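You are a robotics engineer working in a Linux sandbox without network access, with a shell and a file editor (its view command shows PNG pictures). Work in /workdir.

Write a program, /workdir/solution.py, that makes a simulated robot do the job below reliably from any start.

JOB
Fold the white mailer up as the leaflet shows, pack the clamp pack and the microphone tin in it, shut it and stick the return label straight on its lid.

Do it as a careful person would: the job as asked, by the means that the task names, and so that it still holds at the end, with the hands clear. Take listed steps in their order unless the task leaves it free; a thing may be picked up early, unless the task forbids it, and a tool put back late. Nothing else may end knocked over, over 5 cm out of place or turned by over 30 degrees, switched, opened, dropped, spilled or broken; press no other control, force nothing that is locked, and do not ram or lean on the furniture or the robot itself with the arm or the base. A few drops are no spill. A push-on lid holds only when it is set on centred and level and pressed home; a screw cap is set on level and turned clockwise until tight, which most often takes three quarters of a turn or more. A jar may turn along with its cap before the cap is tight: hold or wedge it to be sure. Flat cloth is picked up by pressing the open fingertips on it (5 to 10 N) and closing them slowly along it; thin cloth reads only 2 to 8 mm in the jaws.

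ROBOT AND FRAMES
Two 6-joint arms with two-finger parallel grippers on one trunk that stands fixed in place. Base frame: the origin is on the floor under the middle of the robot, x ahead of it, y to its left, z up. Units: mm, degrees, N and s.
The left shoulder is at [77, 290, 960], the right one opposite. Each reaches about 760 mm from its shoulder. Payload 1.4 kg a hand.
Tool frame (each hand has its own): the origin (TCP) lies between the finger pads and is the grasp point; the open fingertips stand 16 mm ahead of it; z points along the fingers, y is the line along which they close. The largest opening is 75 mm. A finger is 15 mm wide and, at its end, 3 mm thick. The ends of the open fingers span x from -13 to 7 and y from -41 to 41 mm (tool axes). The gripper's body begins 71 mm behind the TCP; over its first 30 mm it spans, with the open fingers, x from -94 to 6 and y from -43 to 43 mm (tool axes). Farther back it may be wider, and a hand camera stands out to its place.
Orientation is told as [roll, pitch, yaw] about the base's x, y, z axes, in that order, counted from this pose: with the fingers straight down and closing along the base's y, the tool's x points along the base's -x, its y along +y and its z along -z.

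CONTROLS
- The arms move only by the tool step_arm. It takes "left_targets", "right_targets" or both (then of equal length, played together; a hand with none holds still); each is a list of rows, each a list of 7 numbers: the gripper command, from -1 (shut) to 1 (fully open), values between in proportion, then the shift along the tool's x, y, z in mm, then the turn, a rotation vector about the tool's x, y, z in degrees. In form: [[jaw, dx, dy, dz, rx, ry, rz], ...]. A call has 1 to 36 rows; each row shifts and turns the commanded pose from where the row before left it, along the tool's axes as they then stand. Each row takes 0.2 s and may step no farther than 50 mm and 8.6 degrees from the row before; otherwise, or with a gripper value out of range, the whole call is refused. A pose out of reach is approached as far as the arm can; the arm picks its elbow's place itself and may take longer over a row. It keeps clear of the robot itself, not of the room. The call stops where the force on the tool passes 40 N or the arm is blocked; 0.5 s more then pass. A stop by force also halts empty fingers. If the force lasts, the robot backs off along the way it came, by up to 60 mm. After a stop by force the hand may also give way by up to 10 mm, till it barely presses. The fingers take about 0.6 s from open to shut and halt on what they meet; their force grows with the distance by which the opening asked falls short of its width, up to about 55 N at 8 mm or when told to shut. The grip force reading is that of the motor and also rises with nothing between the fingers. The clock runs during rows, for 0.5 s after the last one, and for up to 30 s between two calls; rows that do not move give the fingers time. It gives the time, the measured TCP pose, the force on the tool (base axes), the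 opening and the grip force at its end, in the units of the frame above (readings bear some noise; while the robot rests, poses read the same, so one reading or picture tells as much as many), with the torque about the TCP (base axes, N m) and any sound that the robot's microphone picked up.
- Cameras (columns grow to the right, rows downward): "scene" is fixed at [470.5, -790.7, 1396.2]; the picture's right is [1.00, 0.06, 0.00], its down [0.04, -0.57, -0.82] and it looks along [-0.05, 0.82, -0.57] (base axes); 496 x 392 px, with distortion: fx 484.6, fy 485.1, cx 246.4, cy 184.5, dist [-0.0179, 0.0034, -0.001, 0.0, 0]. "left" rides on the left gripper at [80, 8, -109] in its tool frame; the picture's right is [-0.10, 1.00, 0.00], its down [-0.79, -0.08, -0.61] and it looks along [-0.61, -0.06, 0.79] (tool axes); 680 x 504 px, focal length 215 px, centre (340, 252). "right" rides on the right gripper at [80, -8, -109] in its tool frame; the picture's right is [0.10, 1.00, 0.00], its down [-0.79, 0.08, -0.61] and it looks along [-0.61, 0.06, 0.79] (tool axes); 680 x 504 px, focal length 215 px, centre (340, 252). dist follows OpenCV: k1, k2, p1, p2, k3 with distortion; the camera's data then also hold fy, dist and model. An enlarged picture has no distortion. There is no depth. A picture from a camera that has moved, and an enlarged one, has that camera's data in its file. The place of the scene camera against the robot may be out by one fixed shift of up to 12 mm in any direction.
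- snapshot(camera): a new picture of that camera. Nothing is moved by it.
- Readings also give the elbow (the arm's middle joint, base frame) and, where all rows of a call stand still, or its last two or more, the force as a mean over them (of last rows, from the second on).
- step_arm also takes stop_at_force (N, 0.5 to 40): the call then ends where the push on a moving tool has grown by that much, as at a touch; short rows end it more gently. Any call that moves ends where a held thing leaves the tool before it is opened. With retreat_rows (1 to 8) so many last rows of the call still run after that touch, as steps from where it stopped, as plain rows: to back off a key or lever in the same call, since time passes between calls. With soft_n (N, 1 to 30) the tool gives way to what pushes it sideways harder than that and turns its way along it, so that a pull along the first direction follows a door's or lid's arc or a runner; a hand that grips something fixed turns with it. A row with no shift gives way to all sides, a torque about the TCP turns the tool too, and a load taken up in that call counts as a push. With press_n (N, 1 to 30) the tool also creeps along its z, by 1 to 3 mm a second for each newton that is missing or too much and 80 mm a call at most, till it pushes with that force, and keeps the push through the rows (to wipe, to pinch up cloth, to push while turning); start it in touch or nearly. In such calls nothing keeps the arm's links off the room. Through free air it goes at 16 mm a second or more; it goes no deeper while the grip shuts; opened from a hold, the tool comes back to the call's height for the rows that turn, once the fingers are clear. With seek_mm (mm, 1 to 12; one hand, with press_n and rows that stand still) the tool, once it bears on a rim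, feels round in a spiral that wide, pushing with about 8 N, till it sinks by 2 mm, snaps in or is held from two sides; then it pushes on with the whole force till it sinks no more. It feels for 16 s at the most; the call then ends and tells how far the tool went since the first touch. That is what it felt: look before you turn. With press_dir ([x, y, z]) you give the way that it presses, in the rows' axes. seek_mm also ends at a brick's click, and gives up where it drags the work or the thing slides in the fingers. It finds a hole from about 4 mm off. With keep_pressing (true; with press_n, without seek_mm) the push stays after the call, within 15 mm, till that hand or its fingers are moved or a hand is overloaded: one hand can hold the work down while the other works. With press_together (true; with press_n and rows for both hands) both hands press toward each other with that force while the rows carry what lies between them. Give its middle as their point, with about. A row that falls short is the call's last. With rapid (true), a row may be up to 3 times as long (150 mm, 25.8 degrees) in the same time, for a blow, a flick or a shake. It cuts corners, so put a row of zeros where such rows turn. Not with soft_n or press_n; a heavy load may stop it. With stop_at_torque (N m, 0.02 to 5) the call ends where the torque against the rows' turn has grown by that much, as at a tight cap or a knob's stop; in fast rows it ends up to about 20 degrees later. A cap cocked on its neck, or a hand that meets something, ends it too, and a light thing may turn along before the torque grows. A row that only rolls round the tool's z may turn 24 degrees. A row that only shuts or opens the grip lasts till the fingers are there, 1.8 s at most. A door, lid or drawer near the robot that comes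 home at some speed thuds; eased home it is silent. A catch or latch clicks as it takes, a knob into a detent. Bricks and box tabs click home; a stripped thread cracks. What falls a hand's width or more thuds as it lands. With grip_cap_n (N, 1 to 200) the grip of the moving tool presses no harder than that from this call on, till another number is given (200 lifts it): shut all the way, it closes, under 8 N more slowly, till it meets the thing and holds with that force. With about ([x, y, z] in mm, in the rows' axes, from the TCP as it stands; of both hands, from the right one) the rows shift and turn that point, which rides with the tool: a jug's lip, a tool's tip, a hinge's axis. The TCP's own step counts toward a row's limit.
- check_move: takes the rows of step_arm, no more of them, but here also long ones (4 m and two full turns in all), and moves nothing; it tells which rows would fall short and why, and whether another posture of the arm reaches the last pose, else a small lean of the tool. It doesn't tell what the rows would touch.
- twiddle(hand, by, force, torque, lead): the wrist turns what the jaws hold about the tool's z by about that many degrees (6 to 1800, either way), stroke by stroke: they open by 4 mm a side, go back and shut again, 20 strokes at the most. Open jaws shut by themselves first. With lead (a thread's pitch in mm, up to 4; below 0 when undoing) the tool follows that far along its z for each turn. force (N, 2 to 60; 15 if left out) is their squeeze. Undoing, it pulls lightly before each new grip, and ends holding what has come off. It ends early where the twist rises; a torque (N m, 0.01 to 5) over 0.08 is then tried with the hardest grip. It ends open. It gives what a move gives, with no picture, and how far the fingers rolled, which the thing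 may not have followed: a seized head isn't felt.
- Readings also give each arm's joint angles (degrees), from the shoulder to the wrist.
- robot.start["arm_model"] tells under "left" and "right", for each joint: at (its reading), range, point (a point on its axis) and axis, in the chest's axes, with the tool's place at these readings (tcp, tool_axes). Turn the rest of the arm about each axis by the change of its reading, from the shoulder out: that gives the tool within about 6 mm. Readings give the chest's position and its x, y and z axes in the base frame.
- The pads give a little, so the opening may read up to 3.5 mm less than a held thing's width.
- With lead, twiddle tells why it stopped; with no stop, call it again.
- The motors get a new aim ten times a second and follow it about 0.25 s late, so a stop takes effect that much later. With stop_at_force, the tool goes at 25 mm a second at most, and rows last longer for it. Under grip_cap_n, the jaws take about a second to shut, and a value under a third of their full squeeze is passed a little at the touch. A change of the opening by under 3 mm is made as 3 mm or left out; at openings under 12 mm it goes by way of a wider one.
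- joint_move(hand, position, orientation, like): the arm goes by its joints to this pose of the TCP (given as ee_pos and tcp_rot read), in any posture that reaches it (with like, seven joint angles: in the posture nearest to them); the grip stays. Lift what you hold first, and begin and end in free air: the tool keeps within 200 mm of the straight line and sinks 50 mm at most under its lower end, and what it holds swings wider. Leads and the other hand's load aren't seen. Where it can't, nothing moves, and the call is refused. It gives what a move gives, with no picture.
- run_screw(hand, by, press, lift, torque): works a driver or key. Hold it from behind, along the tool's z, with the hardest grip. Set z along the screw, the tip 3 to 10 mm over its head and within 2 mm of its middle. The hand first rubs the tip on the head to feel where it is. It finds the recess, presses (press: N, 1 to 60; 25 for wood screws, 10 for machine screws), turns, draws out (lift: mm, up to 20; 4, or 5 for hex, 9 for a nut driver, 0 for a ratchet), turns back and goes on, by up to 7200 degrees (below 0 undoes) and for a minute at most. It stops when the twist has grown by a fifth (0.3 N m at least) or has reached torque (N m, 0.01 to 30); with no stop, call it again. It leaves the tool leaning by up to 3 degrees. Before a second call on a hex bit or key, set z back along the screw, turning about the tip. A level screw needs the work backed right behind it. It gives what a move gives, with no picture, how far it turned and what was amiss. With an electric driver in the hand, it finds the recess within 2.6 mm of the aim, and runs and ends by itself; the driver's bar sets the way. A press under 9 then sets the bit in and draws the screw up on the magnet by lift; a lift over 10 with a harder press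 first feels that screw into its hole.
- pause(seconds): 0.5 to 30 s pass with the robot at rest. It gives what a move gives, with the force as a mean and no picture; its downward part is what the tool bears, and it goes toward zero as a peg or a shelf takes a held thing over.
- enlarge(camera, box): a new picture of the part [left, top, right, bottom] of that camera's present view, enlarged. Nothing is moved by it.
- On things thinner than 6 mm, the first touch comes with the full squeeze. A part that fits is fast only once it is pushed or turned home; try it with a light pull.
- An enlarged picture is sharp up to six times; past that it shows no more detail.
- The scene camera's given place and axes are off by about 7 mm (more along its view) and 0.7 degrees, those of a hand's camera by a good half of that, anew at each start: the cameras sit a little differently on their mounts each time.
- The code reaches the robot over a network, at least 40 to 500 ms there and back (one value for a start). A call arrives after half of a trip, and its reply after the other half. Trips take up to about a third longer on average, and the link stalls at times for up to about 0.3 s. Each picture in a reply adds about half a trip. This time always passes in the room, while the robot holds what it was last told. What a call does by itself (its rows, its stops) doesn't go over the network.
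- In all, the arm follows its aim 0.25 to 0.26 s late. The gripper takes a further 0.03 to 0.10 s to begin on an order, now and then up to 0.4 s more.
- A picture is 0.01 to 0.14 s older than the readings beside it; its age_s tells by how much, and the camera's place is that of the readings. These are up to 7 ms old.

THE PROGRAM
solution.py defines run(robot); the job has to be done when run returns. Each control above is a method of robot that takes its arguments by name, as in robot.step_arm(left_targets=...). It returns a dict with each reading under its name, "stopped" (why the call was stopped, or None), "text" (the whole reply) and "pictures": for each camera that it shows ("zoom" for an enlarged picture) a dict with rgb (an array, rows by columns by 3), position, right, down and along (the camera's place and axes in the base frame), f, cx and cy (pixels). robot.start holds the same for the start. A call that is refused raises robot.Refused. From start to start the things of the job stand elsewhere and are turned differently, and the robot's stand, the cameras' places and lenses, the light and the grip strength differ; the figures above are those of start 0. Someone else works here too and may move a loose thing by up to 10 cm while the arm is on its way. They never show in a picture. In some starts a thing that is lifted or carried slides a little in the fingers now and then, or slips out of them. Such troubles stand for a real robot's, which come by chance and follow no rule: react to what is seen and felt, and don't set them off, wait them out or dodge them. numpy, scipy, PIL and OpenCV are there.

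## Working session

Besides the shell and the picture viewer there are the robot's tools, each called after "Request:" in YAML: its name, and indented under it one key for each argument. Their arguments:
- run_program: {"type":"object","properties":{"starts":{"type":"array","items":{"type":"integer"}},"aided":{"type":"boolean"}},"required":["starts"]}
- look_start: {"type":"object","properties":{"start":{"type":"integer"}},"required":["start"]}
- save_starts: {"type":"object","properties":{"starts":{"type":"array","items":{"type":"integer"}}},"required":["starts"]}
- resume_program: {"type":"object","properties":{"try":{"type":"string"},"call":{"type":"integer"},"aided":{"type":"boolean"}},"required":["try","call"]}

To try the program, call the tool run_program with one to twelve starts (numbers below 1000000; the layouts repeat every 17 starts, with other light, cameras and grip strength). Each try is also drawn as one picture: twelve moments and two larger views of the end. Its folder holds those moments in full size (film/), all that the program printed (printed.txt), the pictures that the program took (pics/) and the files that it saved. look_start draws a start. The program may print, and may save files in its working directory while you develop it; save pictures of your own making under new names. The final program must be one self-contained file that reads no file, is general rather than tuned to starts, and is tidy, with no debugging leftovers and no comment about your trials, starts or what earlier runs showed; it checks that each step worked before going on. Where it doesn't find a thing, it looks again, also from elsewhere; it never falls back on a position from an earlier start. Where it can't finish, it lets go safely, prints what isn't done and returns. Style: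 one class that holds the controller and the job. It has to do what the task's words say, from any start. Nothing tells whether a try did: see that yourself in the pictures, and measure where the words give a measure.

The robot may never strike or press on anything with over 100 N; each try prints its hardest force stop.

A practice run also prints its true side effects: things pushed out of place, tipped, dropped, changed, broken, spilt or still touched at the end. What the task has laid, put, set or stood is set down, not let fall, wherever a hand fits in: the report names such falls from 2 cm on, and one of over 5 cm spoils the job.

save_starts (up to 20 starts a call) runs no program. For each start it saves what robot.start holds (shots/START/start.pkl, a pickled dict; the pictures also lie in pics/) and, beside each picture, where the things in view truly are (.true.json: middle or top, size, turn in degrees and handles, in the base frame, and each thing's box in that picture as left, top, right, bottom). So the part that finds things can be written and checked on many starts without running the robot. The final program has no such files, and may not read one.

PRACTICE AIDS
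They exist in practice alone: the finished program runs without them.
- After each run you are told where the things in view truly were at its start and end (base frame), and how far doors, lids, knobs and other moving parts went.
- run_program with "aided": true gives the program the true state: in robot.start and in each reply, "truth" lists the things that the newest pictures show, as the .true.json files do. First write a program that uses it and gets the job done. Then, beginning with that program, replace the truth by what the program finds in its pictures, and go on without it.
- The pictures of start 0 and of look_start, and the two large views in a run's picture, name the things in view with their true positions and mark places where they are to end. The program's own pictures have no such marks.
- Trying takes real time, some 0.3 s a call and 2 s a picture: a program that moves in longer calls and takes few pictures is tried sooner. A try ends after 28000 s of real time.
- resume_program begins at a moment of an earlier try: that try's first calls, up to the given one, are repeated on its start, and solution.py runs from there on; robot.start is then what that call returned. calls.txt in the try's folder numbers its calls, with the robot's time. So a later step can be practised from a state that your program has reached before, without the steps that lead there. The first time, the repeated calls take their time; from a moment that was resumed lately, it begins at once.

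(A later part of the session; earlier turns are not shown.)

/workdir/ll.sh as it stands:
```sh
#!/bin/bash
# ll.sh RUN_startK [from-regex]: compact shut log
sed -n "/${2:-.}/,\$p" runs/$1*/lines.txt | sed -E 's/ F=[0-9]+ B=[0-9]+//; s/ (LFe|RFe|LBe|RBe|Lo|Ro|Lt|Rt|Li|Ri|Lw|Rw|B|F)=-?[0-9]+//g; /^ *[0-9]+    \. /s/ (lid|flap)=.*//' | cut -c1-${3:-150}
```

Request:
run_program:
  starts: [184,185,180,186,174,173,176,177]
  aided: true

```text
start 184: the program ran to its end; ended at 1226 s after 652 calls; force stops 0; side effects: none; picture: runs/101_start184/film.png
truly, at the start (base frame, mm): white mailer middle [469.0, 3.0, 741.0], turned -107.0 degrees; clamp pack middle [422.0, 292.0, 752.0], turned -25.0 degrees; white mailer inside top [472.0, 2.0, 743.0], turned -107.0 degrees; microphone tin middle [469.0, 376.0, 752.0], turned -29.0 degrees; return label middle [557.0, -340.0, 815.0], turned -105.0 degrees; white mailer left front ear middle [423.0, 124.0, 741.0], turned to -0.0 degrees (shut 90.0, open 0.0); loan tray middle [445.0, 334.0, 744.0], turned -29.0 degrees; label feeder middle [597.0, -351.0, 777.0], turned -105.0 degrees; white mailer left inner wall middle [519.0, 171.0, 741.0], turned to -0.0 degrees (shut 90.0, open 0.0); white mailer left wall top middle [510.0, 141.0, 741.0], turned to -0.0 degrees (shut 90.0, open 0.0); white mailer front wall middle [392.0, 26.0, 741.0], turned to 0.0 degrees (shut 90.0, open 0.0); white mailer left outer wall middle [501.0, 111.0, 741.0], turned to -0.0 degrees (shut 90.0, open 0.0); white mailer right inner wall middle [418.0, -164.0, 741.0], turned to -0.0 degrees (shut 90.0, open 0.0); white mailer left back ear middle [574.0, 79.0, 741.0], turned to 0.0 degrees (shut 90.0, open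 0.0); white mailer right front ear middle [364.0, -72.0, 741.0], turned to -0.0 degrees (shut 90.0, open 0.0); white mailer right wall top middle [427.0, -134.0, 741.0], turned to -0.0 degrees (shut 90.0, open 0.0)
truly, at the end (base frame, mm): white mailer middle [387.0, 61.0, 741.0], turned -85.0 degrees; clamp pack middle [388.0, 31.0, 751.0], turned 5.0 degrees; white mailer inside top [391.0, 61.0, 743.0], turned -85.0 degrees; microphone tin middle [382.0, 91.0, 751.0], turned -32.0 degrees; return label middle [392.0, 66.0, 798.0], turned -84.0 degrees; white mailer left wall top middle [380.0, 141.0, 799.0], turned to 82.7 degrees (shut 90.0, open 0.0); white mailer left front ear middle [351.0, 138.0, 769.0], turned to 89.7 degrees (shut 90.0, open 0.0); loan tray middle [445.0, 334.0, 744.0], turned -29.0 degrees; white mailer left outer wall middle [380.0, 144.0, 770.0], turned to 89.6 degrees (shut 90.0, open 0.0); white mailer left inner wall middle [380.0, 137.0, 772.0], turned to 96.5 degrees (shut 90.0, open 0.0); white mailer left lid wing middle [382.0, 132.0, 776.0], turned to 91.7 degrees (shut 90.0, open 0.0); white mailer right wall top middle [394.0, -19.0, 799.0], turned to 82.0 degrees (shut 90.0, open 0.0); white mailer lid middle [387.0, 61.0, 796.0], turned to 91.4 degrees (shut 90.0, open 0.0); white mailer front wall middle [335.0, 56.0, 770.0], turned to 89.2 degrees (shut 90.0, open 0.0); white mailer tuck flap middle [338.0, 56.0, 769.0], turned to 88.1 degrees (shut 90.0, open 0.0); white mailer right front ear middle [364.0, -22.0, 769.0], turned to 89.4 degrees (shut 90.0, open 0.0)
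truly, parts that move: white mailer left front ear turns from 90 (shut) to 0 (open) degrees: -0 at the start, -75.2 to 172 on the way, 89.7 at the end; white mailer left inner wall turns from 90 (shut) to 0 (open) degrees: -0 at the start, -0 to 112.8 on the way, 96.5 at the end; white mailer left wall top turns from 90 (shut) to 0 (open) degrees: -0 at the start, -0 to 98.9 on the way, 82.7 at the end; white mailer front wall turns from 90 (shut) to 0 (open) degrees: 0 at the start, 0 to 160.1 on the way, 89.2 at the end; white mailer left outer wall turns from 90 (shut) to 0 (open) degrees: -0 at the start, -0 to 90.6 on the way, 89.6 at the end; white mailer right inner wall turns from 90 (shut) to 0 (open) degrees: -0 at the start, -0 to 106.8 on the way, 97.2 at the end; white mailer left back ear turns from 90 (shut) to 0 (open) degrees: 0 at the start, 0 to 170 on the way, 89.5 at the end; white mailer right front ear turns from 90 (shut) to 0 (open) degrees: -0 at the start, -75.2 to 172 on the way, 89.4 at the end

start 185: the program ran to its end; ended at 1052 s after 667 calls; force stops 0; side effects: none; picture: runs/101_start185/film.png
truly, at the start (base frame, mm): white mailer middle [321.0, -58.0, 741.0], turned -88.0 degrees; clamp pack middle [425.0, 285.0, 752.0], turned -141.0 degrees; white mailer inside top [325.0, -58.0, 743.0], turned -88.0 degrees; microphone tin middle [480.0, 207.0, 752.0], turned -145.0 degrees; return label middle [360.0, -398.0, 815.0], turned -75.0 degrees; white mailer left wall top middle [315.0, 85.0, 741.0], turned to -0.0 degrees (shut 90.0, open 0.0); white mailer left inner wall middle [313.0, 116.0, 741.0], turned to -0.0 degrees (shut 90.0, open 0.0); white mailer left outer wall middle [316.0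, 54.0, 741.0], turned to -0.0 degrees (shut 90.0, open 0.0); white mailer left back ear middle [395.0, 47.0, 741.0], turned to 0.0 degrees (shut 90.0, open 0.0); white mailer left front ear middle [238.0, 41.0, 741.0], turned to -0.0 degrees (shut 90.0, open 0.0); white mailer left lid wing middle [476.0, 41.0, 741.0], turned to 0.0 degrees (shut 90.0, open 0.0); white mailer back wall middle [401.0, -55.0, 741.0], turned to -0.0 degrees (shut 90.0, open 0.0); white mailer front wall middle [241.0, -62.0, 741.0], turned to 0.0 degrees (shut 90.0, open 0.0); white mailer right outer wall middle [326.0, -170.0, 741.0], turned to -0.0 degrees (shut 90.0, open 0.0); white mailer right front ear middle [247.0, -164.0, 741.0], turned to -0.0 degrees (shut 90.0, open 0.0); white mailer right wall top middle [327.0, -202.0, 741.0], turned to -0.0 degrees (shut 90.0, open 0.0)
truly, at the end (base frame, mm): white mailer middle [395.0, 42.0, 741.0], turned -88.0 degrees; clamp pack middle [394.0, 12.0, 751.0], turned -177.0 degrees; white mailer inside top [399.0, 42.0, 743.0], turned -88.0 degrees; microphone tin middle [395.0, 68.0, 751.0], turned -130.0 degrees; return label middle [395.0, 43.0, 798.0], turned -87.0 degrees; label feeder middle [399.0, -388.0, 777.0], turned -75.0 degrees; white mailer left wall top middle [392.0, 122.0, 799.0], turned to 82.3 degrees (shut 90.0, open 0.0); white mailer left front ear middle [363.0, 121.0, 769.0], turned to 89.4 degrees (shut 90.0, open 0.0); white mailer left outer wall middle [392.0, 125.0, 770.0], turned to 89.6 degrees (shut 90.0, open 0.0); loan tray middle [452.0, 246.0, 744.0], turned -145.0 degrees; white mailer left inner wall middle [392.0, 118.0, 772.0], turned to 96.9 degrees (shut 90.0, open 0.0); white mailer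 left lid wing middle [393.0, 113.0, 776.0], turned to 90.5 degrees (shut 90.0, open 0.0); white mailer right wall top middle [399.0, -38.0, 799.0], turned to 78.3 degrees (shut 90.0, open 0.0); white mailer front wall middle [343.0, 40.0, 770.0], turned to 89.3 degrees (shut 90.0, open 0.0); white mailer lid middle [396.0, 42.0, 796.0], turned to 91.5 degrees (shut 90.0, open 0.0); white mailer tuck flap middle [346.0, 40.0, 769.0], turned to 88.0 degrees (shut 90.0, open 0.0)
truly, parts that move: white mailer left wall top turns from 90 (shut) to 0 (open) degrees: -0 at the start, -0 to 99.1 on the way, 82.3 at the end; white mailer left inner wall turns from 90 (shut) to 0 (open) degrees: -0 at the start, -0 to 108.5 on the way, 96.9 at the end; white mailer left outer wall turns from 90 (shut) to 0 (open) degrees: -0 at the start, -0 to 90.5 on the way, 89.6 at the end; white mailer left back ear turns from 90 (shut) to 0 (open) degrees: 0 at the start, 0 to 172 on the way, 89.5 at the end; white mailer left front ear turns from 90 (shut) to 0 (open) degrees: -0 at the start, -78.9 to 172 on the way, 89.4 at the end; white mailer left lid wing turns from 90 (shut) to 0 (open) degrees: 0 at the start, 0 to 172 on the way, 90.5 at the end; white mailer back wall turns from 90 (shut) to 0 (open) degrees: -0 at the start, -1.3 to 91.3 on the way, 91.2 at the end; white mailer front wall turns from 90 (shut) to 0 (open) degrees: 0 at the start, 0 to 161.7 on the way, 89.3 at the end

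start 180: the program ran to its end; ended at 197 s after 213 calls; force stops 0; side effects: none; picture: runs/101_start180/film.png
truly, at the start (base frame, mm): white mailer middle [249.0, 96.0, 741.0], turned -105.0 degrees; clamp pack middle [449.0, 230.0, 752.0], turned -3.0 degrees; white mailer inside top [253.0, 95.0, 743.0], turned -105.0 degrees; microphone tin middle [461.0, 325.0, 752.0], turned -7.0 degrees; return label middle [330.0, -317.0, 815.0], turned -68.0 degrees; white mailer right back ear middle [299.0, -23.0, 741.0], turned to 0.0 degrees (shut 90.0, open 0.0); white mailer right wall top middle [213.0, -43.0, 741.0], turned to -0.0 degrees (shut 90.0, open 0.0); white mailer right outer wall middle [221.0, -13.0, 741.0], turned to -0.0 degrees (shut 90.0, open 0.0); white mailer right inner wall middle [205.0, -73.0, 741.0], turned to -0.0 degrees (shut 90.0, open 0.0); white mailer right lid wing middle [379.0, -34.0, 741.0], turned to 0.0 degrees (shut 90.0, open 0.0); white mailer left wall top middle [285.0, 235.0, 741.0], turned to -0.0 degrees (shut 90.0, open 0.0); white mailer left inner wall middle [293.0, 265.0, 741.0], turned to -0.0 degrees (shut 90.0, open 0.0); white mailer left outer wall middle [277.0, 204.0, 741.0], turned to -0.0 degrees (shut 90.0, open 0.0); white mailer right front ear middle [147.0, 17.0, 741.0], turned to -0.0 degrees (shut 90.0, open 0.0); white mailer back wall middle [326.0, 76.0, 741.0], turned to -0.0 degrees (shut 90.0, open 0.0); white mailer left back ear middle [351.0, 175.0, 741.0], turned to 0.0 degrees (shut 90.0, open 0.0)
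truly, at the end (base frame, mm): white mailer middle [278.0, 2.0, 742.0], turned -100.0 degrees; clamp pack middle [449.0, 230.0, 752.0], turned -3.0 degrees; white mailer inside top [282.0, 1.0, 743.0], turned -100.0 degrees; microphone tin middle [461.0, 325.0, 752.0], turned -7.0 degrees; return label middle [330.0, -317.0, 815.0], turned -68.0 degrees; label feeder middle [367.0, -302.0, 777.0], turned -68.0 degrees; white mailer right inner wall middle [247.0, -170.0, 742.0], turned to 0.0 degrees (shut 90.0, open 0.0); white mailer left inner wall middle [308.0, 174.0, 742.0], turned to -0.0 degrees (shut 90.0, open 0.0); white mailer left wall top middle [303.0, 144.0, 742.0], turned to 0.1 degrees (shut 90.0, open 0.0); white mailer right wall top middle [252.0, -140.0, 742.0], turned to 0.0 degrees (shut 90.0, open 0.0); loan tray middle [455.0, 277.0, 744.0], turned -7.0 degrees; white mailer left front ear middle [218.0, 117.0, 742.0], turned to 0.0 degrees (shut 90.0, open 0.0); white mailer left outer wall middle [297.0, 112.0, 741.0], turned to -0.0 degrees (shut 90.0, open 0.0); white mailer right outer wall middle [258.0, -108.0, 742.0], turned to 0.0 degrees (shut 90.0, open 0.0); white mailer right back ear middle [337.0, -113.0, 742.0], turned to 0.0 degrees (shut 90.0, open 0.0); white mailer right front ear middle [182.0, -85.0, 742.0], turned to 0.0 degrees (shut 90.0, open 0.0)
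truly, parts that move: white mailer right back ear turns from 90 (shut) to 0 (open) degrees: 0 at the start, 0 to 0 on the way, 0 at the end; white mailer right wall top turns from 90 (shut) to 0 (open) degrees: -0 at the start, -0 to -0 on the way, 0 at the end; white mailer right outer wall turns from 90 (shut) to 0 (open) degrees: -0 at the start, -0 to -0 on the way, 0 at the end; white mailer right inner wall turns from 90 (shut) to 0 (open) degrees: -0 at the start, -0 to -0 on the way, 0 at the end; white mailer right lid wing turns from 90 (shut) to 0 (open) degrees: 0 at the start, 0 to 0 on the way, 0 at the end; white mailer left wall top turns from 90 (shut) to 0 (open) degrees: -0 at the start, -0 to 0.1 on the way, 0.1 at the end; white mailer left inner wall turns from 90 (shut) to 0 (open) degrees: -0 at the start, -0 to -0 on the way, -0 at the end; white mailer left outer wall turns from 90 (shut) to 0 (open) degrees: -0 at the start, -0 to -0 on the way, -0 at the end
trouble: a pose is out of reach
trouble: a pose is out of reach
trouble: a pose is out of reach
trouble: a pose is out of reach
trouble: a pose is out of reach
Stopped: the blank cannot be brought to the working place. Not done: fold the mailer up, pack the clamp pack, pack the microphone tin, shut the mailer, stick the label on.

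start 186: the program ran to its end; ended at 371 s after 317 calls; force stops 3, the hardest at 42 N; side effects: none; picture: runs/101_start186/film.png
truly, at the start (base frame, mm): white mailer middle [272.0, 2.0, 741.0], turned -67.0 degrees; clamp pack middle [346.0, 419.0, 752.0], turned 162.0 degrees; white mailer inside top [276.0, 4.0, 743.0], turned -67.0 degrees; microphone tin middle [310.0, 330.0, 752.0], turned 158.0 degrees; return label middle [298.0, -301.0, 815.0], turned -88.0 degrees; white mailer front wall middle [199.0, -29.0, 741.0], turned to 0.0 degrees (shut 90.0, open 0.0); white mailer right outer wall middle [317.0, -101.0, 741.0], turned to -0.0 degrees (shut 90.0, open 0.0); white mailer back wall middle [346.0, 34.0, 741.0], turned to -0.0 degrees (shut 90.0, open 0.0); white mailer right front ear middle [241.0, -123.0, 741.0], turned to -0.0 degrees (shut 90.0, open 0.0); white mailer right back ear middle [385.0, -60.0, 741.0], turned to 0.0 degrees (shut 90.0, open 0.0); white mailer right wall top middle [329.0, -130.0, 741.0], turned to -0.0 degrees (shut 90.0, open 0.0); loan tray middle [328.0, 375.0, 744.0], turned 158.0 degrees; white mailer left outer wall middle [228.0, 105.0, 741.0], turned to -0.0 degrees (shut 90.0, open 0.0); white mailer left back ear middle [304.0, 127.0, 741.0], turned to 0.0 degrees (shut 90.0, open 0.0); white mailer left inner wall middle [203.0, 163.0, 741.0], turned to -0.0 degrees (shut 90.0, open 0.0); white mailer left lid wing middle [381.0, 150.0, 741.0], turned to 0.0 degrees (shut 90.0, open 0.0)
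truly, at the end (base frame, mm): white mailer middle [342.0, -20.0, 742.0], turned -88.0 degrees; clamp pack middle [346.0, 419.0, 752.0], turned 162.0 degrees; white mailer inside top [346.0, -20.0, 743.0], turned -88.0 degrees; microphone tin middle [310.0, 330.0, 752.0], turned 158.0 degrees; return label middle [298.0, -301.0, 815.0], turned -88.0 degrees; label feeder middle [338.0, -299.0, 777.0], turned -88.0 degrees; loan tray middle [328.0, 375.0, 744.0], turned 158.0 degrees; white mailer right inner wall middle [347.0, -195.0, 742.0], turned to 0.0 degrees (shut 90.0, open 0.0); white mailer left inner wall middle [337.0, 155.0, 742.0], turned to 0.0 degrees (shut 90.0, open 0.0); white mailer right wall top middle [346.0, -164.0, 742.0], turned to 0.0 degrees (shut 90.0, open 0.0); white mailer right front ear middle [266.0, -125.0, 742.0], turned to 0.0 degrees (shut 90.0, open 0.0); white mailer right outer wall middle [345.0, -132.0, 742.0], turned to 0.0 degrees (shut 90.0, open 0.0); white mailer left wall top middle [338.0, 124.0, 742.0], turned to 0.0 degrees (shut 90.0, open 0.0); white mailer left outer wall middle [339.0, 92.0, 742.0], turned to 0.0 degrees (shut 90.0, open 0.0); white mailer left front ear middle [260.0, 80.0, 742.0], turned to 0.0 degrees (shut 90.0, open 0.0); white mailer right back ear middle [423.0, -120.0, 742.0], turned to 0.0 degrees (shut 90.0, open 0.0)
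truly, parts that move: white mailer front wall turns from 90 (shut) to 0 (open) degrees: 0 at the start, 0 to 0.1 on the way, 0 at the end; white mailer right outer wall turns from 90 (shut) to 0 (open) degrees: -0 at the start, -0 to -0 on the way, 0 at the end; white mailer back wall turns from 90 (shut) to 0 (open) degrees: -0 at the start, -0 to -0 on the way, -0 at the end; white mailer right front ear turns from 90 (shut) to 0 (open) degrees: -0 at the start, -0 to -0 on the way, 0 at the end; white mailer right back ear turns from 90 (shut) to 0 (open) degrees: 0 at the start, 0 to 0 on the way, 0 at the end; white mailer right wall top turns from 90 (shut) to 0 (open) degrees: -0 at the start, -0 to -0 on the way, 0 at the end; white mailer left outer wall turns from 90 (shut) to 0 (open) degrees: -0 at the start, -0 to -0 on the way, 0 at the end; white mailer left back ear turns from 90 (shut) to 0 (open) degrees: 0 at the start, 0 to 1 on the way, 0.4 at the end
trouble: stopped in row 7 (right hand): the force on the tool passed its limit at 42 N (the readings are from after the stop); the commanded pose is now the measured one
trouble: stopped in row 7 (right hand): the force on the tool passed its limit at 41 N (the readings are from after the stop); the commanded pose is now the measured one
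trouble: stopped in row 1 (right hand): the force on the tool passed its limit at 40 N (the readings are from after the stop); the commanded pose is now the measured one
Stopped: the front is not folded. Not done: fold the mailer up, pack the clamp pack, pack the microphone tin, shut the mailer, stick the label on.

start 174: the program ran to its end; ended at 905 s after 495 calls; force stops 0; side effects: clamp pack was let fall 4 cm into its place; picture: runs/101_start174/film.png
truly, at the start (base frame, mm): white mailer middle [419.0, -56.0, 741.0], turned -113.0 degrees; clamp pack middle [552.0, 277.0, 752.0], turned -140.0 degrees; white mailer inside top [423.0, -58.0, 743.0], turned -113.0 degrees; microphone tin middle [608.0, 199.0, 752.0], turned -144.0 degrees; return label middle [565.0, -445.0, 815.0], turned -76.0 degrees; white mailer right front ear middle [306.0, -119.0, 741.0], turned to -0.0 degrees (shut 90.0, open 0.0); white mailer right outer wall middle [375.0, -159.0, 741.0], turned to -0.0 degrees (shut 90.0, open 0.0); white mailer right wall top middle [362.0, -188.0, 741.0], turned to -0.0 degrees (shut 90.0, open 0.0); white mailer right inner wall middle [350.0, -217.0, 741.0], turned to -0.0 degrees (shut 90.0, open 0.0); white mailer front wall middle [346.0, -25.0, 741.0], turned to 0.0 degrees (shut 90.0, open 0.0); white mailer right back ear middle [451.0, -181.0, 741.0], turned to 0.0 degrees (shut 90.0, open 0.0); white mailer back wall middle [493.0, -88.0, 741.0], turned to -0.0 degrees (shut 90.0, open 0.0); white mailer left front ear middle [387.0, 69.0, 741.0], turned to -0.0 degrees (shut 90.0, open 0.0); white mailer left outer wall middle [463.0, 47.0, 741.0], turned to -0.0 degrees (shut 90.0, open 0.0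); white mailer right lid wing middle [528.0, -204.0, 741.0], turned to 0.0 degrees (shut 90.0, open 0.0); white mailer lid middle [564.0, -119.0, 741.0], turned to -0.0 degrees (shut 90.0, open 0.0)
truly, at the end (base frame, mm): white mailer middle [381.0, 26.0, 741.0], turned -91.0 degrees; clamp pack middle [439.0, 231.0, 748.0], turned -173.0 degrees; white mailer inside top [385.0, 26.0, 743.0], turned -91.0 degrees; microphone tin middle [608.0, 199.0, 752.0], turned -144.0 degrees; return label middle [565.0, -445.0, 815.0], turned -76.0 degrees; white mailer left lid wing middle [436.0, 117.0, 849.0], turned to 0.6 degrees (shut 90.0, open 0.0); white mailer left wall top middle [383.0, 106.0, 799.0], turned to 81.1 degrees (shut 90.0, open 0.0); white mailer left front ear middle [354.0, 106.0, 769.0], turned to 89.4 degrees (shut 90.0, open 0.0); white mailer left outer wall middle [383.0, 109.0, 770.0], turned to 89.6 degrees (shut 90.0, open 0.0); white mailer left inner wall middle [383.0, 102.0, 772.0], turned to 98.1 degrees (shut 90.0, open 0.0); white mailer left back ear middle [413.0, 105.0, 769.0], turned to 89.4 degrees (shut 90.0, open 0.0); white mailer tuck flap middle [435.0, 24.0, 923.0], turned to -0.0 degrees (shut 90.0, open 0.0); white mailer right lid wing middle [431.0, -68.0, 849.0], turned to 1.2 degrees (shut 90.0, open 0.0); white mailer right wall top middle [379.0, -55.0, 799.0], turned to 81.1 degrees (shut 90.0, open 0.0); white mailer lid middle [434.0, 24.0, 848.0], turned to -0.1 degrees (shut 90.0, open 0.0); white mailer front wall middle [330.0, 27.0, 770.0], turned to 89.6 degrees (shut 90.0, open 0.0)
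truly, parts that move: white mailer right front ear turns from 90 (shut) to 0 (open) degrees: -0 at the start, -78.5 to 172 on the way, 89.4 at the end; white mailer right outer wall turns from 90 (shut) to 0 (open) degrees: -0 at the start, -0 to 90.6 on the way, 89.6 at the end; white mailer right wall top turns from 90 (shut) to 0 (open) degrees: -0 at the start, -0 to 99.1 on the way, 81.1 at the end; white mailer right inner wall turns from 90 (shut) to 0 (open) degrees: -0 at the start, -0 to 108.5 on the way, 98.1 at the end; white mailer front wall turns from 90 (shut) to 0 (open) degrees: 0 at the start, 0 to 161.1 on the way, 89.6 at the end; white mailer right back ear turns from 90 (shut) to 0 (open) degrees: 0 at the start, 0 to 172 on the way, 89.4 at the end; white mailer back wall turns from 90 (shut) to 0 (open) degrees: -0 at the start, -0.2 to 90.5 on the way, 89.3 at the end; white mailer left front ear turns from 90 (shut) to 0 (open) degrees: -0 at the start, -78.5 to 172 on the way, 89.4 at the end
trouble: the clamp pack has slipped out of the fingers
trouble: the clamp pack has been moved
trouble: the clamp pack has been moved
trouble: the clamp pack has been moved
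trouble: the clamp pack has been moved
trouble: the clamp pack has been moved
Stopped: the clamp pack is not in the mailer. Not done: pack the clamp pack, pack the microphone tin, shut the mailer, stick the label on.

start 173: the program ran to its end; ended at 952 s after 603 calls; force stops 0; side effects: ml label is still touched; picture: runs/101_start173/film.png
truly, at the start (base frame, mm): white mailer middle [450.0, -71.0, 741.0], turned -73.0 degrees; clamp pack middle [480.0, 301.0, 752.0], turned -139.0 degrees; white mailer inside top [454.0, -70.0, 743.0], turned -73.0 degrees; microphone tin middle [538.0, 224.0, 752.0], turned -143.0 degrees; return label middle [570.0, -364.0, 815.0], turned -103.0 degrees; white mailer right front ear middle [404.0, -191.0, 741.0], turned to -0.0 degrees (shut 90.0, open 0.0); white mailer left inner wall middle [401.0, 97.0, 741.0], turned to -0.0 degrees (shut 90.0, open 0.0); white mailer left wall top middle [410.0, 67.0, 741.0], turned to -0.0 degrees (shut 90.0, open 0.0); white mailer left front ear middle [346.0, 5.0, 741.0], turned to -0.0 degrees (shut 90.0, open 0.0); white mailer front wall middle [374.0, -94.0, 741.0], turned to 0.0 degrees (shut 90.0, open 0.0); white mailer left outer wall middle [419.0, 36.0, 741.0], turned to -0.0 degrees (shut 90.0, open 0.0); white mailer right outer wall middle [482.0, -178.0, 741.0], turned to -0.0 degrees (shut 90.0, open 0.0); white mailer right wall top middle [491.0, -209.0, 741.0], turned to -0.0 degrees (shut 90.0, open 0.0); white mailer right inner wall middle [500.0, -239.0, 741.0], turned to -0.0 degrees (shut 90.0, open 0.0); white mailer left back ear middle [497.0, 50.0, 741.0], turned to 0.0 degrees (shut 90.0, open 0.0); white mailer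 right back ear middle [555.0, -147.0, 741.0], turned to 0.0 degrees (shut 90.0, open 0.0)
truly, at the end (base frame, mm): white mailer middle [445.0, -39.0, 741.0], turned -127.0 degrees; clamp pack middle [427.0, -58.0, 751.0], turned 145.0 degrees; white mailer inside top [448.0, -41.0, 743.0], turned -127.0 degrees; microphone tin middle [457.0, -11.0, 751.0], turned -167.0 degrees; return label middle [276.0, -301.0, 964.0], turned -175.0 degrees; white mailer right lid wing middle [427.0, -115.0, 849.0], turned to 90.9 degrees (shut 90.0, open 0.0); white mailer right wall top middle [397.0, -103.0, 799.0], turned to 81.6 degrees (shut 90.0, open 0.0); white mailer right outer wall middle [395.0, -106.0, 770.0], turned to 89.6 degrees (shut 90.0, open 0.0); white mailer right back ear middle [421.0, -120.0, 769.0], turned to 89.4 degrees (shut 90.0, open 0.0); white mailer tuck flap middle [472.0, -59.0, 916.0], turned to 44.3 degrees (shut 90.0, open 0.0); white mailer right inner wall middle [399.0, -100.0, 772.0], turned to 97.6 degrees (shut 90.0, open 0.0); loan tray middle [509.0, 262.0, 744.0], turned -143.0 degrees; white mailer lid middle [486.0, -69.0, 848.0], turned to 0.2 degrees (shut 90.0, open 0.0); white mailer back wall middle [486.0, -70.0, 770.0], turned to 90.0 degrees (shut 90.0, open 0.0); label feeder middle [610.0, -374.0, 777.0], turned -103.0 degrees; white mailer front wall middle [404.0, -8.0, 770.0], turned to 89.6 degrees (shut 90.0, open 0.0)
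truly, parts that move: white mailer right front ear turns from 90 (shut) to 0 (open) degrees: -0 at the start, -76.9 to 172 on the way, 89.4 at the end; white mailer left inner wall turns from 90 (shut) to 0 (open) degrees: -0 at the start, -0 to 105.4 on the way, 91.1 at the end; white mailer left wall top turns from 90 (shut) to 0 (open) degrees: -0 at the start, -0 to 99.3 on the way, 88.2 at the end; white mailer left front ear turns from 90 (shut) to 0 (open) degrees: -0 at the start, -76.9 to 172 on the way, 89.4 at the end; white mailer front wall turns from 90 (shut) to 0 (open) degrees: 0 at the start, 0 to 160.6 on the way, 89.6 at the end; white mailer left outer wall turns from 90 (shut) to 0 (open) degrees: -0 at the start, -0.1 to 90.5 on the way, 89.5 at the end; white mailer right outer wall turns from 90 (shut) to 0 (open) degrees: -0 at the start, -0 to 90.4 on the way, 89.6 at the end; white mailer right wall top turns from 90 (shut) to 0 (open) degrees: -0 at the start, -0 to 99.3 on the way, 81.6 at the end
trouble: the label is not in the fingers
Stopped: the label is not straight on the shut lid. Not done: stick the label on.

start 176: the program ran to its end; ended at 1034 s after 674 calls; force stops 1, the hardest at 40 N; side effects: none; picture: runs/101_start176/film.png
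truly, at the start (base frame, mm): white mailer middle [460.0, -26.0, 741.0], turned -54.0 degrees; clamp pack middle [410.0, 256.0, 752.0], turned 87.0 degrees; microphone tin middle [315.0, 269.0, 752.0], turned 83.0 degrees; return label middle [437.0, -373.0, 815.0], turned -83.0 degrees; white mailer left inner wall middle [357.0, 116.0, 741.0], turned to -0.0 degrees (shut 90.0, open 0.0); white mailer left wall top middle [375.0, 91.0, 741.0], turned to -0.0 degrees (shut 90.0, open 0.0); white mailer left outer wall middle [394.0, 65.0, 741.0], turned to -0.0 degrees (shut 90.0, open 0.0); white mailer left front ear middle [336.0, 11.0, 741.0], turned to -0.0 degrees (shut 90.0, open 0.0); white mailer front wall middle [395.0, -72.0, 741.0], turned to 0.0 degrees (shut 90.0, open 0.0); loan tray middle [362.0, 262.0, 744.0], turned 83.0 degrees; white mailer left back ear middle [463.0, 103.0, 741.0], turned to 0.0 degrees (shut 90.0, open 0.0); white mailer right front ear middle [456.0, -155.0, 741.0], turned to -0.0 degrees (shut 90.0, open 0.0); white mailer left lid wing middle [534.0, 142.0, 741.0], turned to 0.0 degrees (shut 90.0, open 0.0); white mailer back wall middle [525.0, 21.0, 741.0], turned to -0.0 degrees (shut 90.0, open 0.0); white mailer right outer wall middle [525.0, -117.0, 741.0], turned to -0.0 degrees (shut 90.0, open 0.0); white mailer right wall top middle [544.0, -143.0, 741.0], turned to -0.0 degrees (shut 90.0, open 0.0)
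truly, at the end (base frame, mm): white mailer middle [402.0, 38.0, 741.0], turned -87.0 degrees; clamp pack middle [400.0, 14.0, 751.0], turned 88.0 degrees; microphone tin middle [401.0, 68.0, 751.0], turned 55.0 degrees; return label middle [403.0, 44.0, 798.0], turned -86.0 degrees; loan tray middle [362.0, 262.0, 744.0], turned 83.0 degrees; white mailer left wall top middle [399.0, 118.0, 799.0], turned to 82.2 degrees (shut 90.0, open 0.0); label feeder middle [477.0, -368.0, 777.0], turned -83.0 degrees; white mailer left front ear middle [369.0, 116.0, 769.0], turned to 89.4 degrees (shut 90.0, open 0.0); white mailer left outer wall middle [398.0, 121.0, 770.0], turned to 89.6 degrees (shut 90.0, open 0.0); white mailer left inner wall middle [399.0, 114.0, 772.0], turned to 97.0 degrees (shut 90.0, open 0.0); white mailer left lid wing middle [400.0, 109.0, 776.0], turned to 90.9 degrees (shut 90.0, open 0.0); white mailer lid middle [403.0, 38.0, 796.0], turned to 91.5 degrees (shut 90.0, open 0.0); white mailer front wall middle [350.0, 35.0, 770.0], turned to 89.3 degrees (shut 90.0, open 0.0); white mailer right wall top middle [406.0, -43.0, 799.0], turned to 83.5 degrees (shut 90.0, open 0.0); white mailer tuck flap middle [353.0, 35.0, 769.0], turned to 88.0 degrees (shut 90.0, open 0.0); white mailer right front ear middle [376.0, -44.0, 769.0], turned to 89.4 degrees (shut 90.0, open 0.0)
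truly, parts that move: white mailer left inner wall turns from 90 (shut) to 0 (open) degrees: -0 at the start, -0 to 100.9 on the way, 97 at the end; white mailer left wall top turns from 90 (shut) to 0 (open) degrees: -0 at the start, -0 to 99.2 on the way, 82.2 at the end; white mailer left outer wall turns from 90 (shut) to 0 (open) degrees: -0 at the start, -0 to 90.4 on the way, 89.6 at the end; white mailer left front ear turns from 90 (shut) to 0 (open) degrees: -0 at the start, -78.9 to 172 on the way, 89.4 at the end; white mailer front wall turns from 90 (shut) to 0 (open) degrees: 0 at the start, 0 to 161.6 on the way, 89.3 at the end; white mailer left back ear turns from 90 (shut) to 0 (open) degrees: 0 at the start, 0 to 168.5 on the way, 89.5 at the end; white mailer right front ear turns from 90 (shut) to 0 (open) degrees: -0 at the start, -78.9 to 172 on the way, 89.4 at the end; white mailer left lid wing turns from 90 (shut) to 0 (open) degrees: 0 at the start, 0 to 172 on the way, 90.9 at the end
trouble: stopped in row 1 (right hand): the force on the tool passed its limit at 40 N (the readings are from after the stop); the commanded pose is now the measured one

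start 177: the program ran to its end; ended at 1137 s after 650 calls; force stops 0; side effects: none; picture: runs/101_start177/film.png
truly, at the start (base frame, mm): white mailer middle [364.0, 59.0, 741.0], turned -119.0 degrees; clamp pack middle [411.0, 339.0, 752.0], turned -88.0 degrees; white mailer inside top [368.0, 57.0, 743.0], turned -119.0 degrees; microphone tin middle [507.0, 335.0, 752.0], turned -92.0 degrees; return label middle [431.0, -322.0, 815.0], turned -88.0 degrees; white mailer right wall top middle [295.0, -67.0, 741.0], turned to -0.0 degrees (shut 90.0, open 0.0); white mailer right outer wall middle [310.0, -39.0, 741.0], turned to -0.0 degrees (shut 90.0, open 0.0); white mailer right front ear middle [246.0, 7.0, 741.0], turned to -0.0 degrees (shut 90.0, open 0.0); white mailer right inner wall middle [280.0, -94.0, 741.0], turned to -0.0 degrees (shut 90.0, open 0.0); white mailer right back ear middle [384.0, -69.0, 741.0], turned to 0.0 degrees (shut 90.0, open 0.0); white mailer front wall middle [295.0, 97.0, 741.0], turned to 0.0 degrees (shut 90.0, open 0.0); white mailer back wall middle [435.0, 20.0, 741.0], turned to -0.0 degrees (shut 90.0, open 0.0); white mailer right lid wing middle [458.0, -100.0, 741.0], turned to 0.0 degrees (shut 90.0, open 0.0); white mailer lid middle [503.0, -18.0, 741.0], turned to -0.0 degrees (shut 90.0, open 0.0); white mailer left front ear middle [345.0, 186.0, 741.0], turned to -0.0 degrees (shut 90.0, open 0.0); white mailer left outer wall middle [419.0, 156.0, 741.0], turned to -0.0 degrees (shut 90.0, open 0.0)
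truly, at the end (base frame, mm): white mailer middle [390.0, 50.0, 741.0], turned -86.0 degrees; clamp pack middle [387.0, 28.0, 751.0], turned -91.0 degrees; white mailer inside top [394.0, 50.0, 743.0], turned -86.0 degrees; microphone tin middle [392.0, 82.0, 751.0], turned -102.0 degrees; return label middle [389.0, 58.0, 798.0], turned -85.0 degrees; white mailer left wall top middle [384.0, 129.0, 799.0], turned to 81.7 degrees (shut 90.0, open 0.0); label feeder middle [471.0, -321.0, 777.0], turned -88.0 degrees; white mailer left front ear middle [355.0, 127.0, 769.0], turned to 89.4 degrees (shut 90.0, open 0.0); white mailer left outer wall middle [384.0, 133.0, 770.0], turned to 89.6 degrees (shut 90.0, open 0.0); white mailer left inner wall middle [384.0, 126.0, 772.0], turned to 97.5 degrees (shut 90.0, open 0.0); white mailer left lid wing middle [386.0, 121.0, 776.0], turned to 91.8 degrees (shut 90.0, open 0.0); loan tray middle [459.0, 337.0, 744.0], turned -92.0 degrees; white mailer lid middle [390.0, 50.0, 796.0], turned to 91.5 degrees (shut 90.0, open 0.0); white mailer front wall middle [338.0, 46.0, 770.0], turned to 89.3 degrees (shut 90.0, open 0.0); white mailer tuck flap middle [341.0, 46.0, 769.0], turned to 88.0 degrees (shut 90.0, open 0.0); white mailer right wall top middle [396.0, -30.0, 799.0], turned to 80.6 degrees (shut 90.0, open 0.0)
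truly, parts that move: white mailer right wall top turns from 90 (shut) to 0 (open) degrees: -0 at the start, -0 to 99.2 on the way, 80.6 at the end; white mailer right outer wall turns from 90 (shut) to 0 (open) degrees: -0 at the start, -0 to 90.4 on the way, 89.6 at the end; white mailer right front ear turns from 90 (shut) to 0 (open) degrees: -0 at the start, -78.7 to 172 on the way, 89.5 at the end; white mailer right inner wall turns from 90 (shut) to 0 (open) degrees: -0 at the start, -0 to 102.8 on the way, 98.5 at the end; white mailer right back ear turns from 90 (shut) to 0 (open) degrees: 0 at the start, 0 to 167.4 on the way, 89.5 at the end; white mailer front wall turns from 90 (shut) to 0 (open) degrees: 0 at the start, 0 to 161.2 on the way, 89.3 at the end; white mailer back wall turns from 90 (shut) to 0 (open) degrees: -0 at the start, -0.1 to 91.3 on the way, 91.2 at the end; white mailer right lid wing turns from 90 (shut) to 0 (open) degrees: 0 at the start, 0 to 172 on the way, 91.4 at the end
```

```bash
cd /workdir
python3 sumr.py 101
```

```text
== 173 (layout 3) front front RFE LFE LBE LBE RBE RBE back LO RO LW LW RW RW flap lid | minq 0.12 | last call 597
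    packed clamp pack 0.73 [ -9.3 -19.4  20. ]
    packed microphone tin 0.85 [-6.  19.5 20. ]
    held 0.17 -70 32 -11 -19
    held 0.16 -55 33 -16 -17
    held 0.17 -40 56 -7 -12
    held 0.09 0 42 -8 -25
    561 trouble in stick_label: the label is not in the fingers
    573   see q0.26 moved 1 err -0,-1,0 lid=90/-1
    on lid 0.127 5.07346
    597   see q0.25 moved 90 err 0,-0,-0 lid=89/0
    on lid 0.068 -44.642895
    597 STOPPED the label is not straight on the shut lid F=90 B=90 flap=44 RBe=89 Ro=90 Rt=82 Ri=98 Lw=88 Rw=91 |box 0,-0,1 y-0 t0
== 174 (layout 4) front front RFE LFE LBE LBE RBE RBE back LO RO | minq 0.20 | last call 489
    dodge left 3
    403 trouble in put_in: the clamp pack has slipped out of the fingers
    packed clamp pack 0.20 [-20.9  25.6  20. ]
    419 trouble in put_in: the clamp pack has been moved
    packed clamp pack 0.20 [-20.8  25.6  20. ]
    434 trouble in put_in: the clamp pack has been moved
    packed clamp pack 0.20 [-20.9  24.1  20. ]
    449 trouble in put_in: the clamp pack has been moved
    packed clamp pack 0.20 [-20.8  25.6  20. ]
    465 trouble in put_in: the clamp pack has been moved
    packed clamp pack 0.20 [-20.8  25.6  20. ]
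    481 trouble in put_in: the clamp pack has been moved
    packed clamp pack 0.20 [-20.8  25.6  20. ]
    489 STOPPED the clamp pack is not in the mailer LFe=89 RFe=89 LBe=89 RBe=89 Lo=90 Ro=90 Lt=81 Rt=81 Li=98 Ri=98 Rw=1 |box 0,-2,1 y0 t0
== 176 (layout 6) front front front RFE LFE LBE LBE RBE RBE back LO RO LW LW RW RW flap lid | minq 0.13 | last call 672
    142 trouble in prise_front: stopped in row 1 (right hand): the force on the tool passed its limit at 40 N (the readings are from after the stop)
    271   see q0.42 moved 2 err -1,-7,-0
    packed clamp pack 0.76 [ -5.7 -17.6  20. ]
    packed microphone tin 0.62 [ 5.9 19.1 20. ]
    583   see q0.20 moved 8 err 2,-5,-1 lid=50/42 flap=123/106
    589   see q0.27 moved 11 err -6,-3,0 lid=52/52 flap=109/111
    591   see q0.25 moved 7 err -0,-2,0 lid=59/55 flap=105/123
    597   see q0.28 moved 11 err 1,-8,1 lid=71/65 flap=114/116
    held 0.41 -70 33 -6 -2
    on lid 0.191 2.185342
    on lid 0.190 0.07185462
== 177 (layout 7) front front RFE LFE LBE LBE RBE RBE back LO RO LW LW RW RW flap lid | minq 0.13 | last call 648
    244   see q0.39 moved 9 err 1,-7,0 LBe=56
    248   see q0.42 moved 2 err 2,-7,-0
    368   see q0.23 moved 7 err -3,-6,-0 Ro=88/90
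    packed clamp pack 0.74 [ -7.4 -14.4  20. ]
    packed microphone tin 0.59 [ 6.4 19.  20. ]
    558   see q0.19 moved 6 err -1,2,-0 lid=41/28 flap=100/103
    568   see q0.32 moved 13 err -6,-4,1 lid=49/52 flap=116/117
    570   see q0.28 moved 17 err -9,-7,0 lid=50/56 flap=113/116
    572   see q0.29 moved 12 err -6,-4,1 lid=52/59 flap=114/114
    574   see q0.36 moved 7 err -1,-2,1 lid=65/66 flap=99/110
    held 0.40 -70 38 -3 -1
    on lid 0.140 1.5328257
    on lid 0.138 0.33276623
== 180 (layout 10)  | minq 0.44 | last call 209
    dodge left 3
    100 trouble in steer: a pose is out of reach
    125 trouble in steer: a pose is out of reach
    150 trouble in steer: a pose is out of reach
    175 trouble in steer: a pose is out of reach
    200 trouble in steer: a pose is out of reach
    209 STOPPED the blank cannot be brought to the working place  |box 3,1,2 y1 t0
== 184 (layout 14) front front RFE LFE LBE LBE RBE RBE back LO RO LW LW RW RW flap lid | minq 0.14 | last call 650
    packed clamp pack 0.74 [ -4.7 -27.   20. ]
    packed microphone tin 0.83 [-4.8 23.9 20. ]
    440   see q0.26 moved 5 err 2,-6,-0
    571   see q0.22 moved 3 err -13,-6,9 lid=56/58 flap=118/130
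    573   see q0.29 moved 12 err 3,-2,-0 lid=68/66 flap=117/130
    held 0.40 -70 27 -6 -1
    on lid 0.215 1.6446706
    on lid 0.202 3.1382642
== 185 (layout 15) front front RFE LFE LBE LBE LBE RBE RBE back LO RO LW LW RW RW flap lid | minq 0.14 | last call 665
    packed clamp pack 0.75 [ -7.6 -21.   20. ]
    packed microphone tin 0.83 [-1.6 21.  20. ]
    581   see q0.35 moved 16 err -10,-6,1 lid=43/50 flap=113/115
    583   see q0.35 moved 11 err -6,-3,1 lid=49/54 flap=113/113
    587   see q0.35 moved 5 err 0,-2,1 lid=63/62 flap=95/109
    589   see q0.32 moved 9 err -4,-5,1 lid=74/72 flap=90/103
    held 0.39 -70 28 -8 -1
    621   see q0.42 moved 7 err -1,6,-0
    on lid 0.154 0.3675231
    on lid 0.154 1.4391901
== 186 (layout 16) front front front front front front | minq 0.41 | last call 311
    dodge right 3
    dodge right 12
    dodge right 6
    163 trouble in prise_front: stopped in row 7 (right hand): the force on the tool passed its limit at 42 N (the readings are from after the stop)
    dodge right 9
    dodge right 3
    192 trouble in prise_front: stopped in row 7 (right hand): the force on the tool passed its limit at 41 N (the readings are from after the stop)
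    dodge right 6
    dodge right 3
    dodge right 6
    dodge right 3
    dodge right 3
    295 trouble in prise_front: stopped in row 1 (right hand): the force on the tool passed its limit at 40 N (the readings are from after the stop)
    311 STOPPED the front is not folded  |box 1,1,2 y0 t0
```

```bash
cd /workdir && ./ll.sh 101_start173 "> flap" 190 | head -40; cat show.py | head -30
```

```text
514 > flap @389,47,-0 lid=-1 |box -1,-3,1 y1 t0
524   see q0.27 moved 3 err 1,-1,0 lid=89 flap=86
525 taken L(-4,49,52) d(6,-7,9) r(-2,-1,-0) F(-1,0,1) w0 flap=46 |box 4,-13,1 y-2 t0
526 press L(-8,52,48) d(9,-10,13) r(-3,-2,-0) F(-2,-0,2) w0 lid=1 flap=46 |box 4,-13,1 y-2 t0
527 press L(-8,55,46) d(9,-13,15) r(-4,-2,0) F(-0,0,5) w0 lid=1 flap=46 |box 4,-13,1 y-2 t0
528 press L(-8,55,44) d(10,-13,16) r(-4,-2,0) F(-0,0,10) w0 lid=1 flap=46 |box 4,-13,1 y-2 t0
537   see q0.25 moved 11 err 1,-1,0 lid=90 flap=101
537 > lid @389,34,-2 |box 1,-1,1 y0 t0
539   match return label 0.77 err [-6.6 -5.7  0.5] true yaw -102 tilt 0
   find return label 0.77 [ 550.  -376.   815.5] 164
   warmth 0.45724243 0.012804195
   stance 45 0 0
543   match return label 0.81 err [-6.6 -5.7  0.5] true yaw -102 tilt 0
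   refind 0.81 [0. 0. 0.] 1
545 beside R(156,-400,75) d(-0,1,-2) r(-0,0,0) F(-2,-0,1) w42 flap=46 |box 1,-1,1 y0 t0
546 bent R(161,-401,86) d(9,-2,14) r(-0,-2,0) F(-1,2,-2) w42 flap=46 |box 1,-1,1 y0 t0
547 pinch R(157,-400,82) d(-4,0,1) r(0,0,-0) F(3,0,-0) w0 flap=46 |box 1,-1,1 y0 t0
552   match return label 0.17 err [ -7.6  15.  -33.1] true yaw -152 tilt 46
   held 0.17 -70 32 -11 -19
555   match return label 0.16 err [-11.4   4.7 -35.5] true yaw -136 tilt 38
   held 0.16 -55 33 -16 -17
558   match return label 0.17 err [ 11.5   1.2 -48.8] true yaw -121 tilt 29
   held 0.17 -40 56 -7 -12
561   match return label 0.09 err [  1.4 -27.7 -14.7] true yaw -90 tilt 26
   held 0.09 0 42 -8 -25
561 trouble in stick_label: the label is not in the fingers L(-20,220,136) d(-0,0,-1) r(-0,0,0) F(-1,-1,0) w0 R(-9,-15,160) d(-3,-0,-2) r(-1,-0,0) F(-0,-2,1) w0 lid=-1 flap=45 |box 1,-1,1 y0
573   see q0.26 moved 1 err -0,-1,0 lid=90/-1
   on lid 0.127 5.07346
   poor fit -0.18
597   see q0.25 moved 90 err 0,-0,-0 lid=89/0
   on lid 0.068 -44.642895
597 STOPPED the label is not straight on the shut lid flap=44 |box 0,-0,1 y-0 t0
import sys,glob,pickle,cv2,numpy as np
# show.py run a-b[,c-d] [cams lrs] [cols]: montage of the logged pictures with calls in these ranges
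d=sorted(glob.glob('/workdir/runs/'+sys.argv[1]) or glob.glob('/workdir/runs/'+sys.argv[1].strip('-')+'*'))[-1]
L=pickle.load(open(d+'/log.pkl','rb'))[0]; cams=sys.argv[3] if len(sys.argv)>3 else 'lrs'
rg=[[int(x) for x in r.split('-')] for r in sys.argv[2].split(',')]
sel=[i for i,p in enumerate(L) if any(r[0]<=p['call']<=r[-1] for r in rg) and p['cam'][0] in cams]
n=len(sel); cols=int(sys.argv[4]) if len(sys.argv)>4 else (3 if n<=9 else 4 if n<=16 else 5); w=min(520,1560//cols); h=int(w*0.75)
ims=[]
for i in sel:
    im=cv2.resize(cv2.imdecode(L[i]['pic']['jpg'],1),(w,h),interpolation=cv2.INTER_AREA); im=(255*(im/255.)**0.8).astype(np.uint8)
    cv2.putText(im,f"c{L[i]['call']} {L[i]['cam'][0]} {L[i]['tag'][-22:]}",(5,16),0,0.5,(0,255,0),2); ims.append(im)
while len(ims)%cols and n>cols: ims.append(np.zeros_like(ims[0]))
cv2.imwrite('/workdir/tmp/a.jpg',np.vstack([np.hstack(ims[k:k+cols]) for k in range(0,len(ims),cols)])); print(d,n)
```

```bash
cd /workdir && python3 show.py 101_start173 510-537,552 lrs 4
```

```text
/workdir/runs/101_start173 11
```

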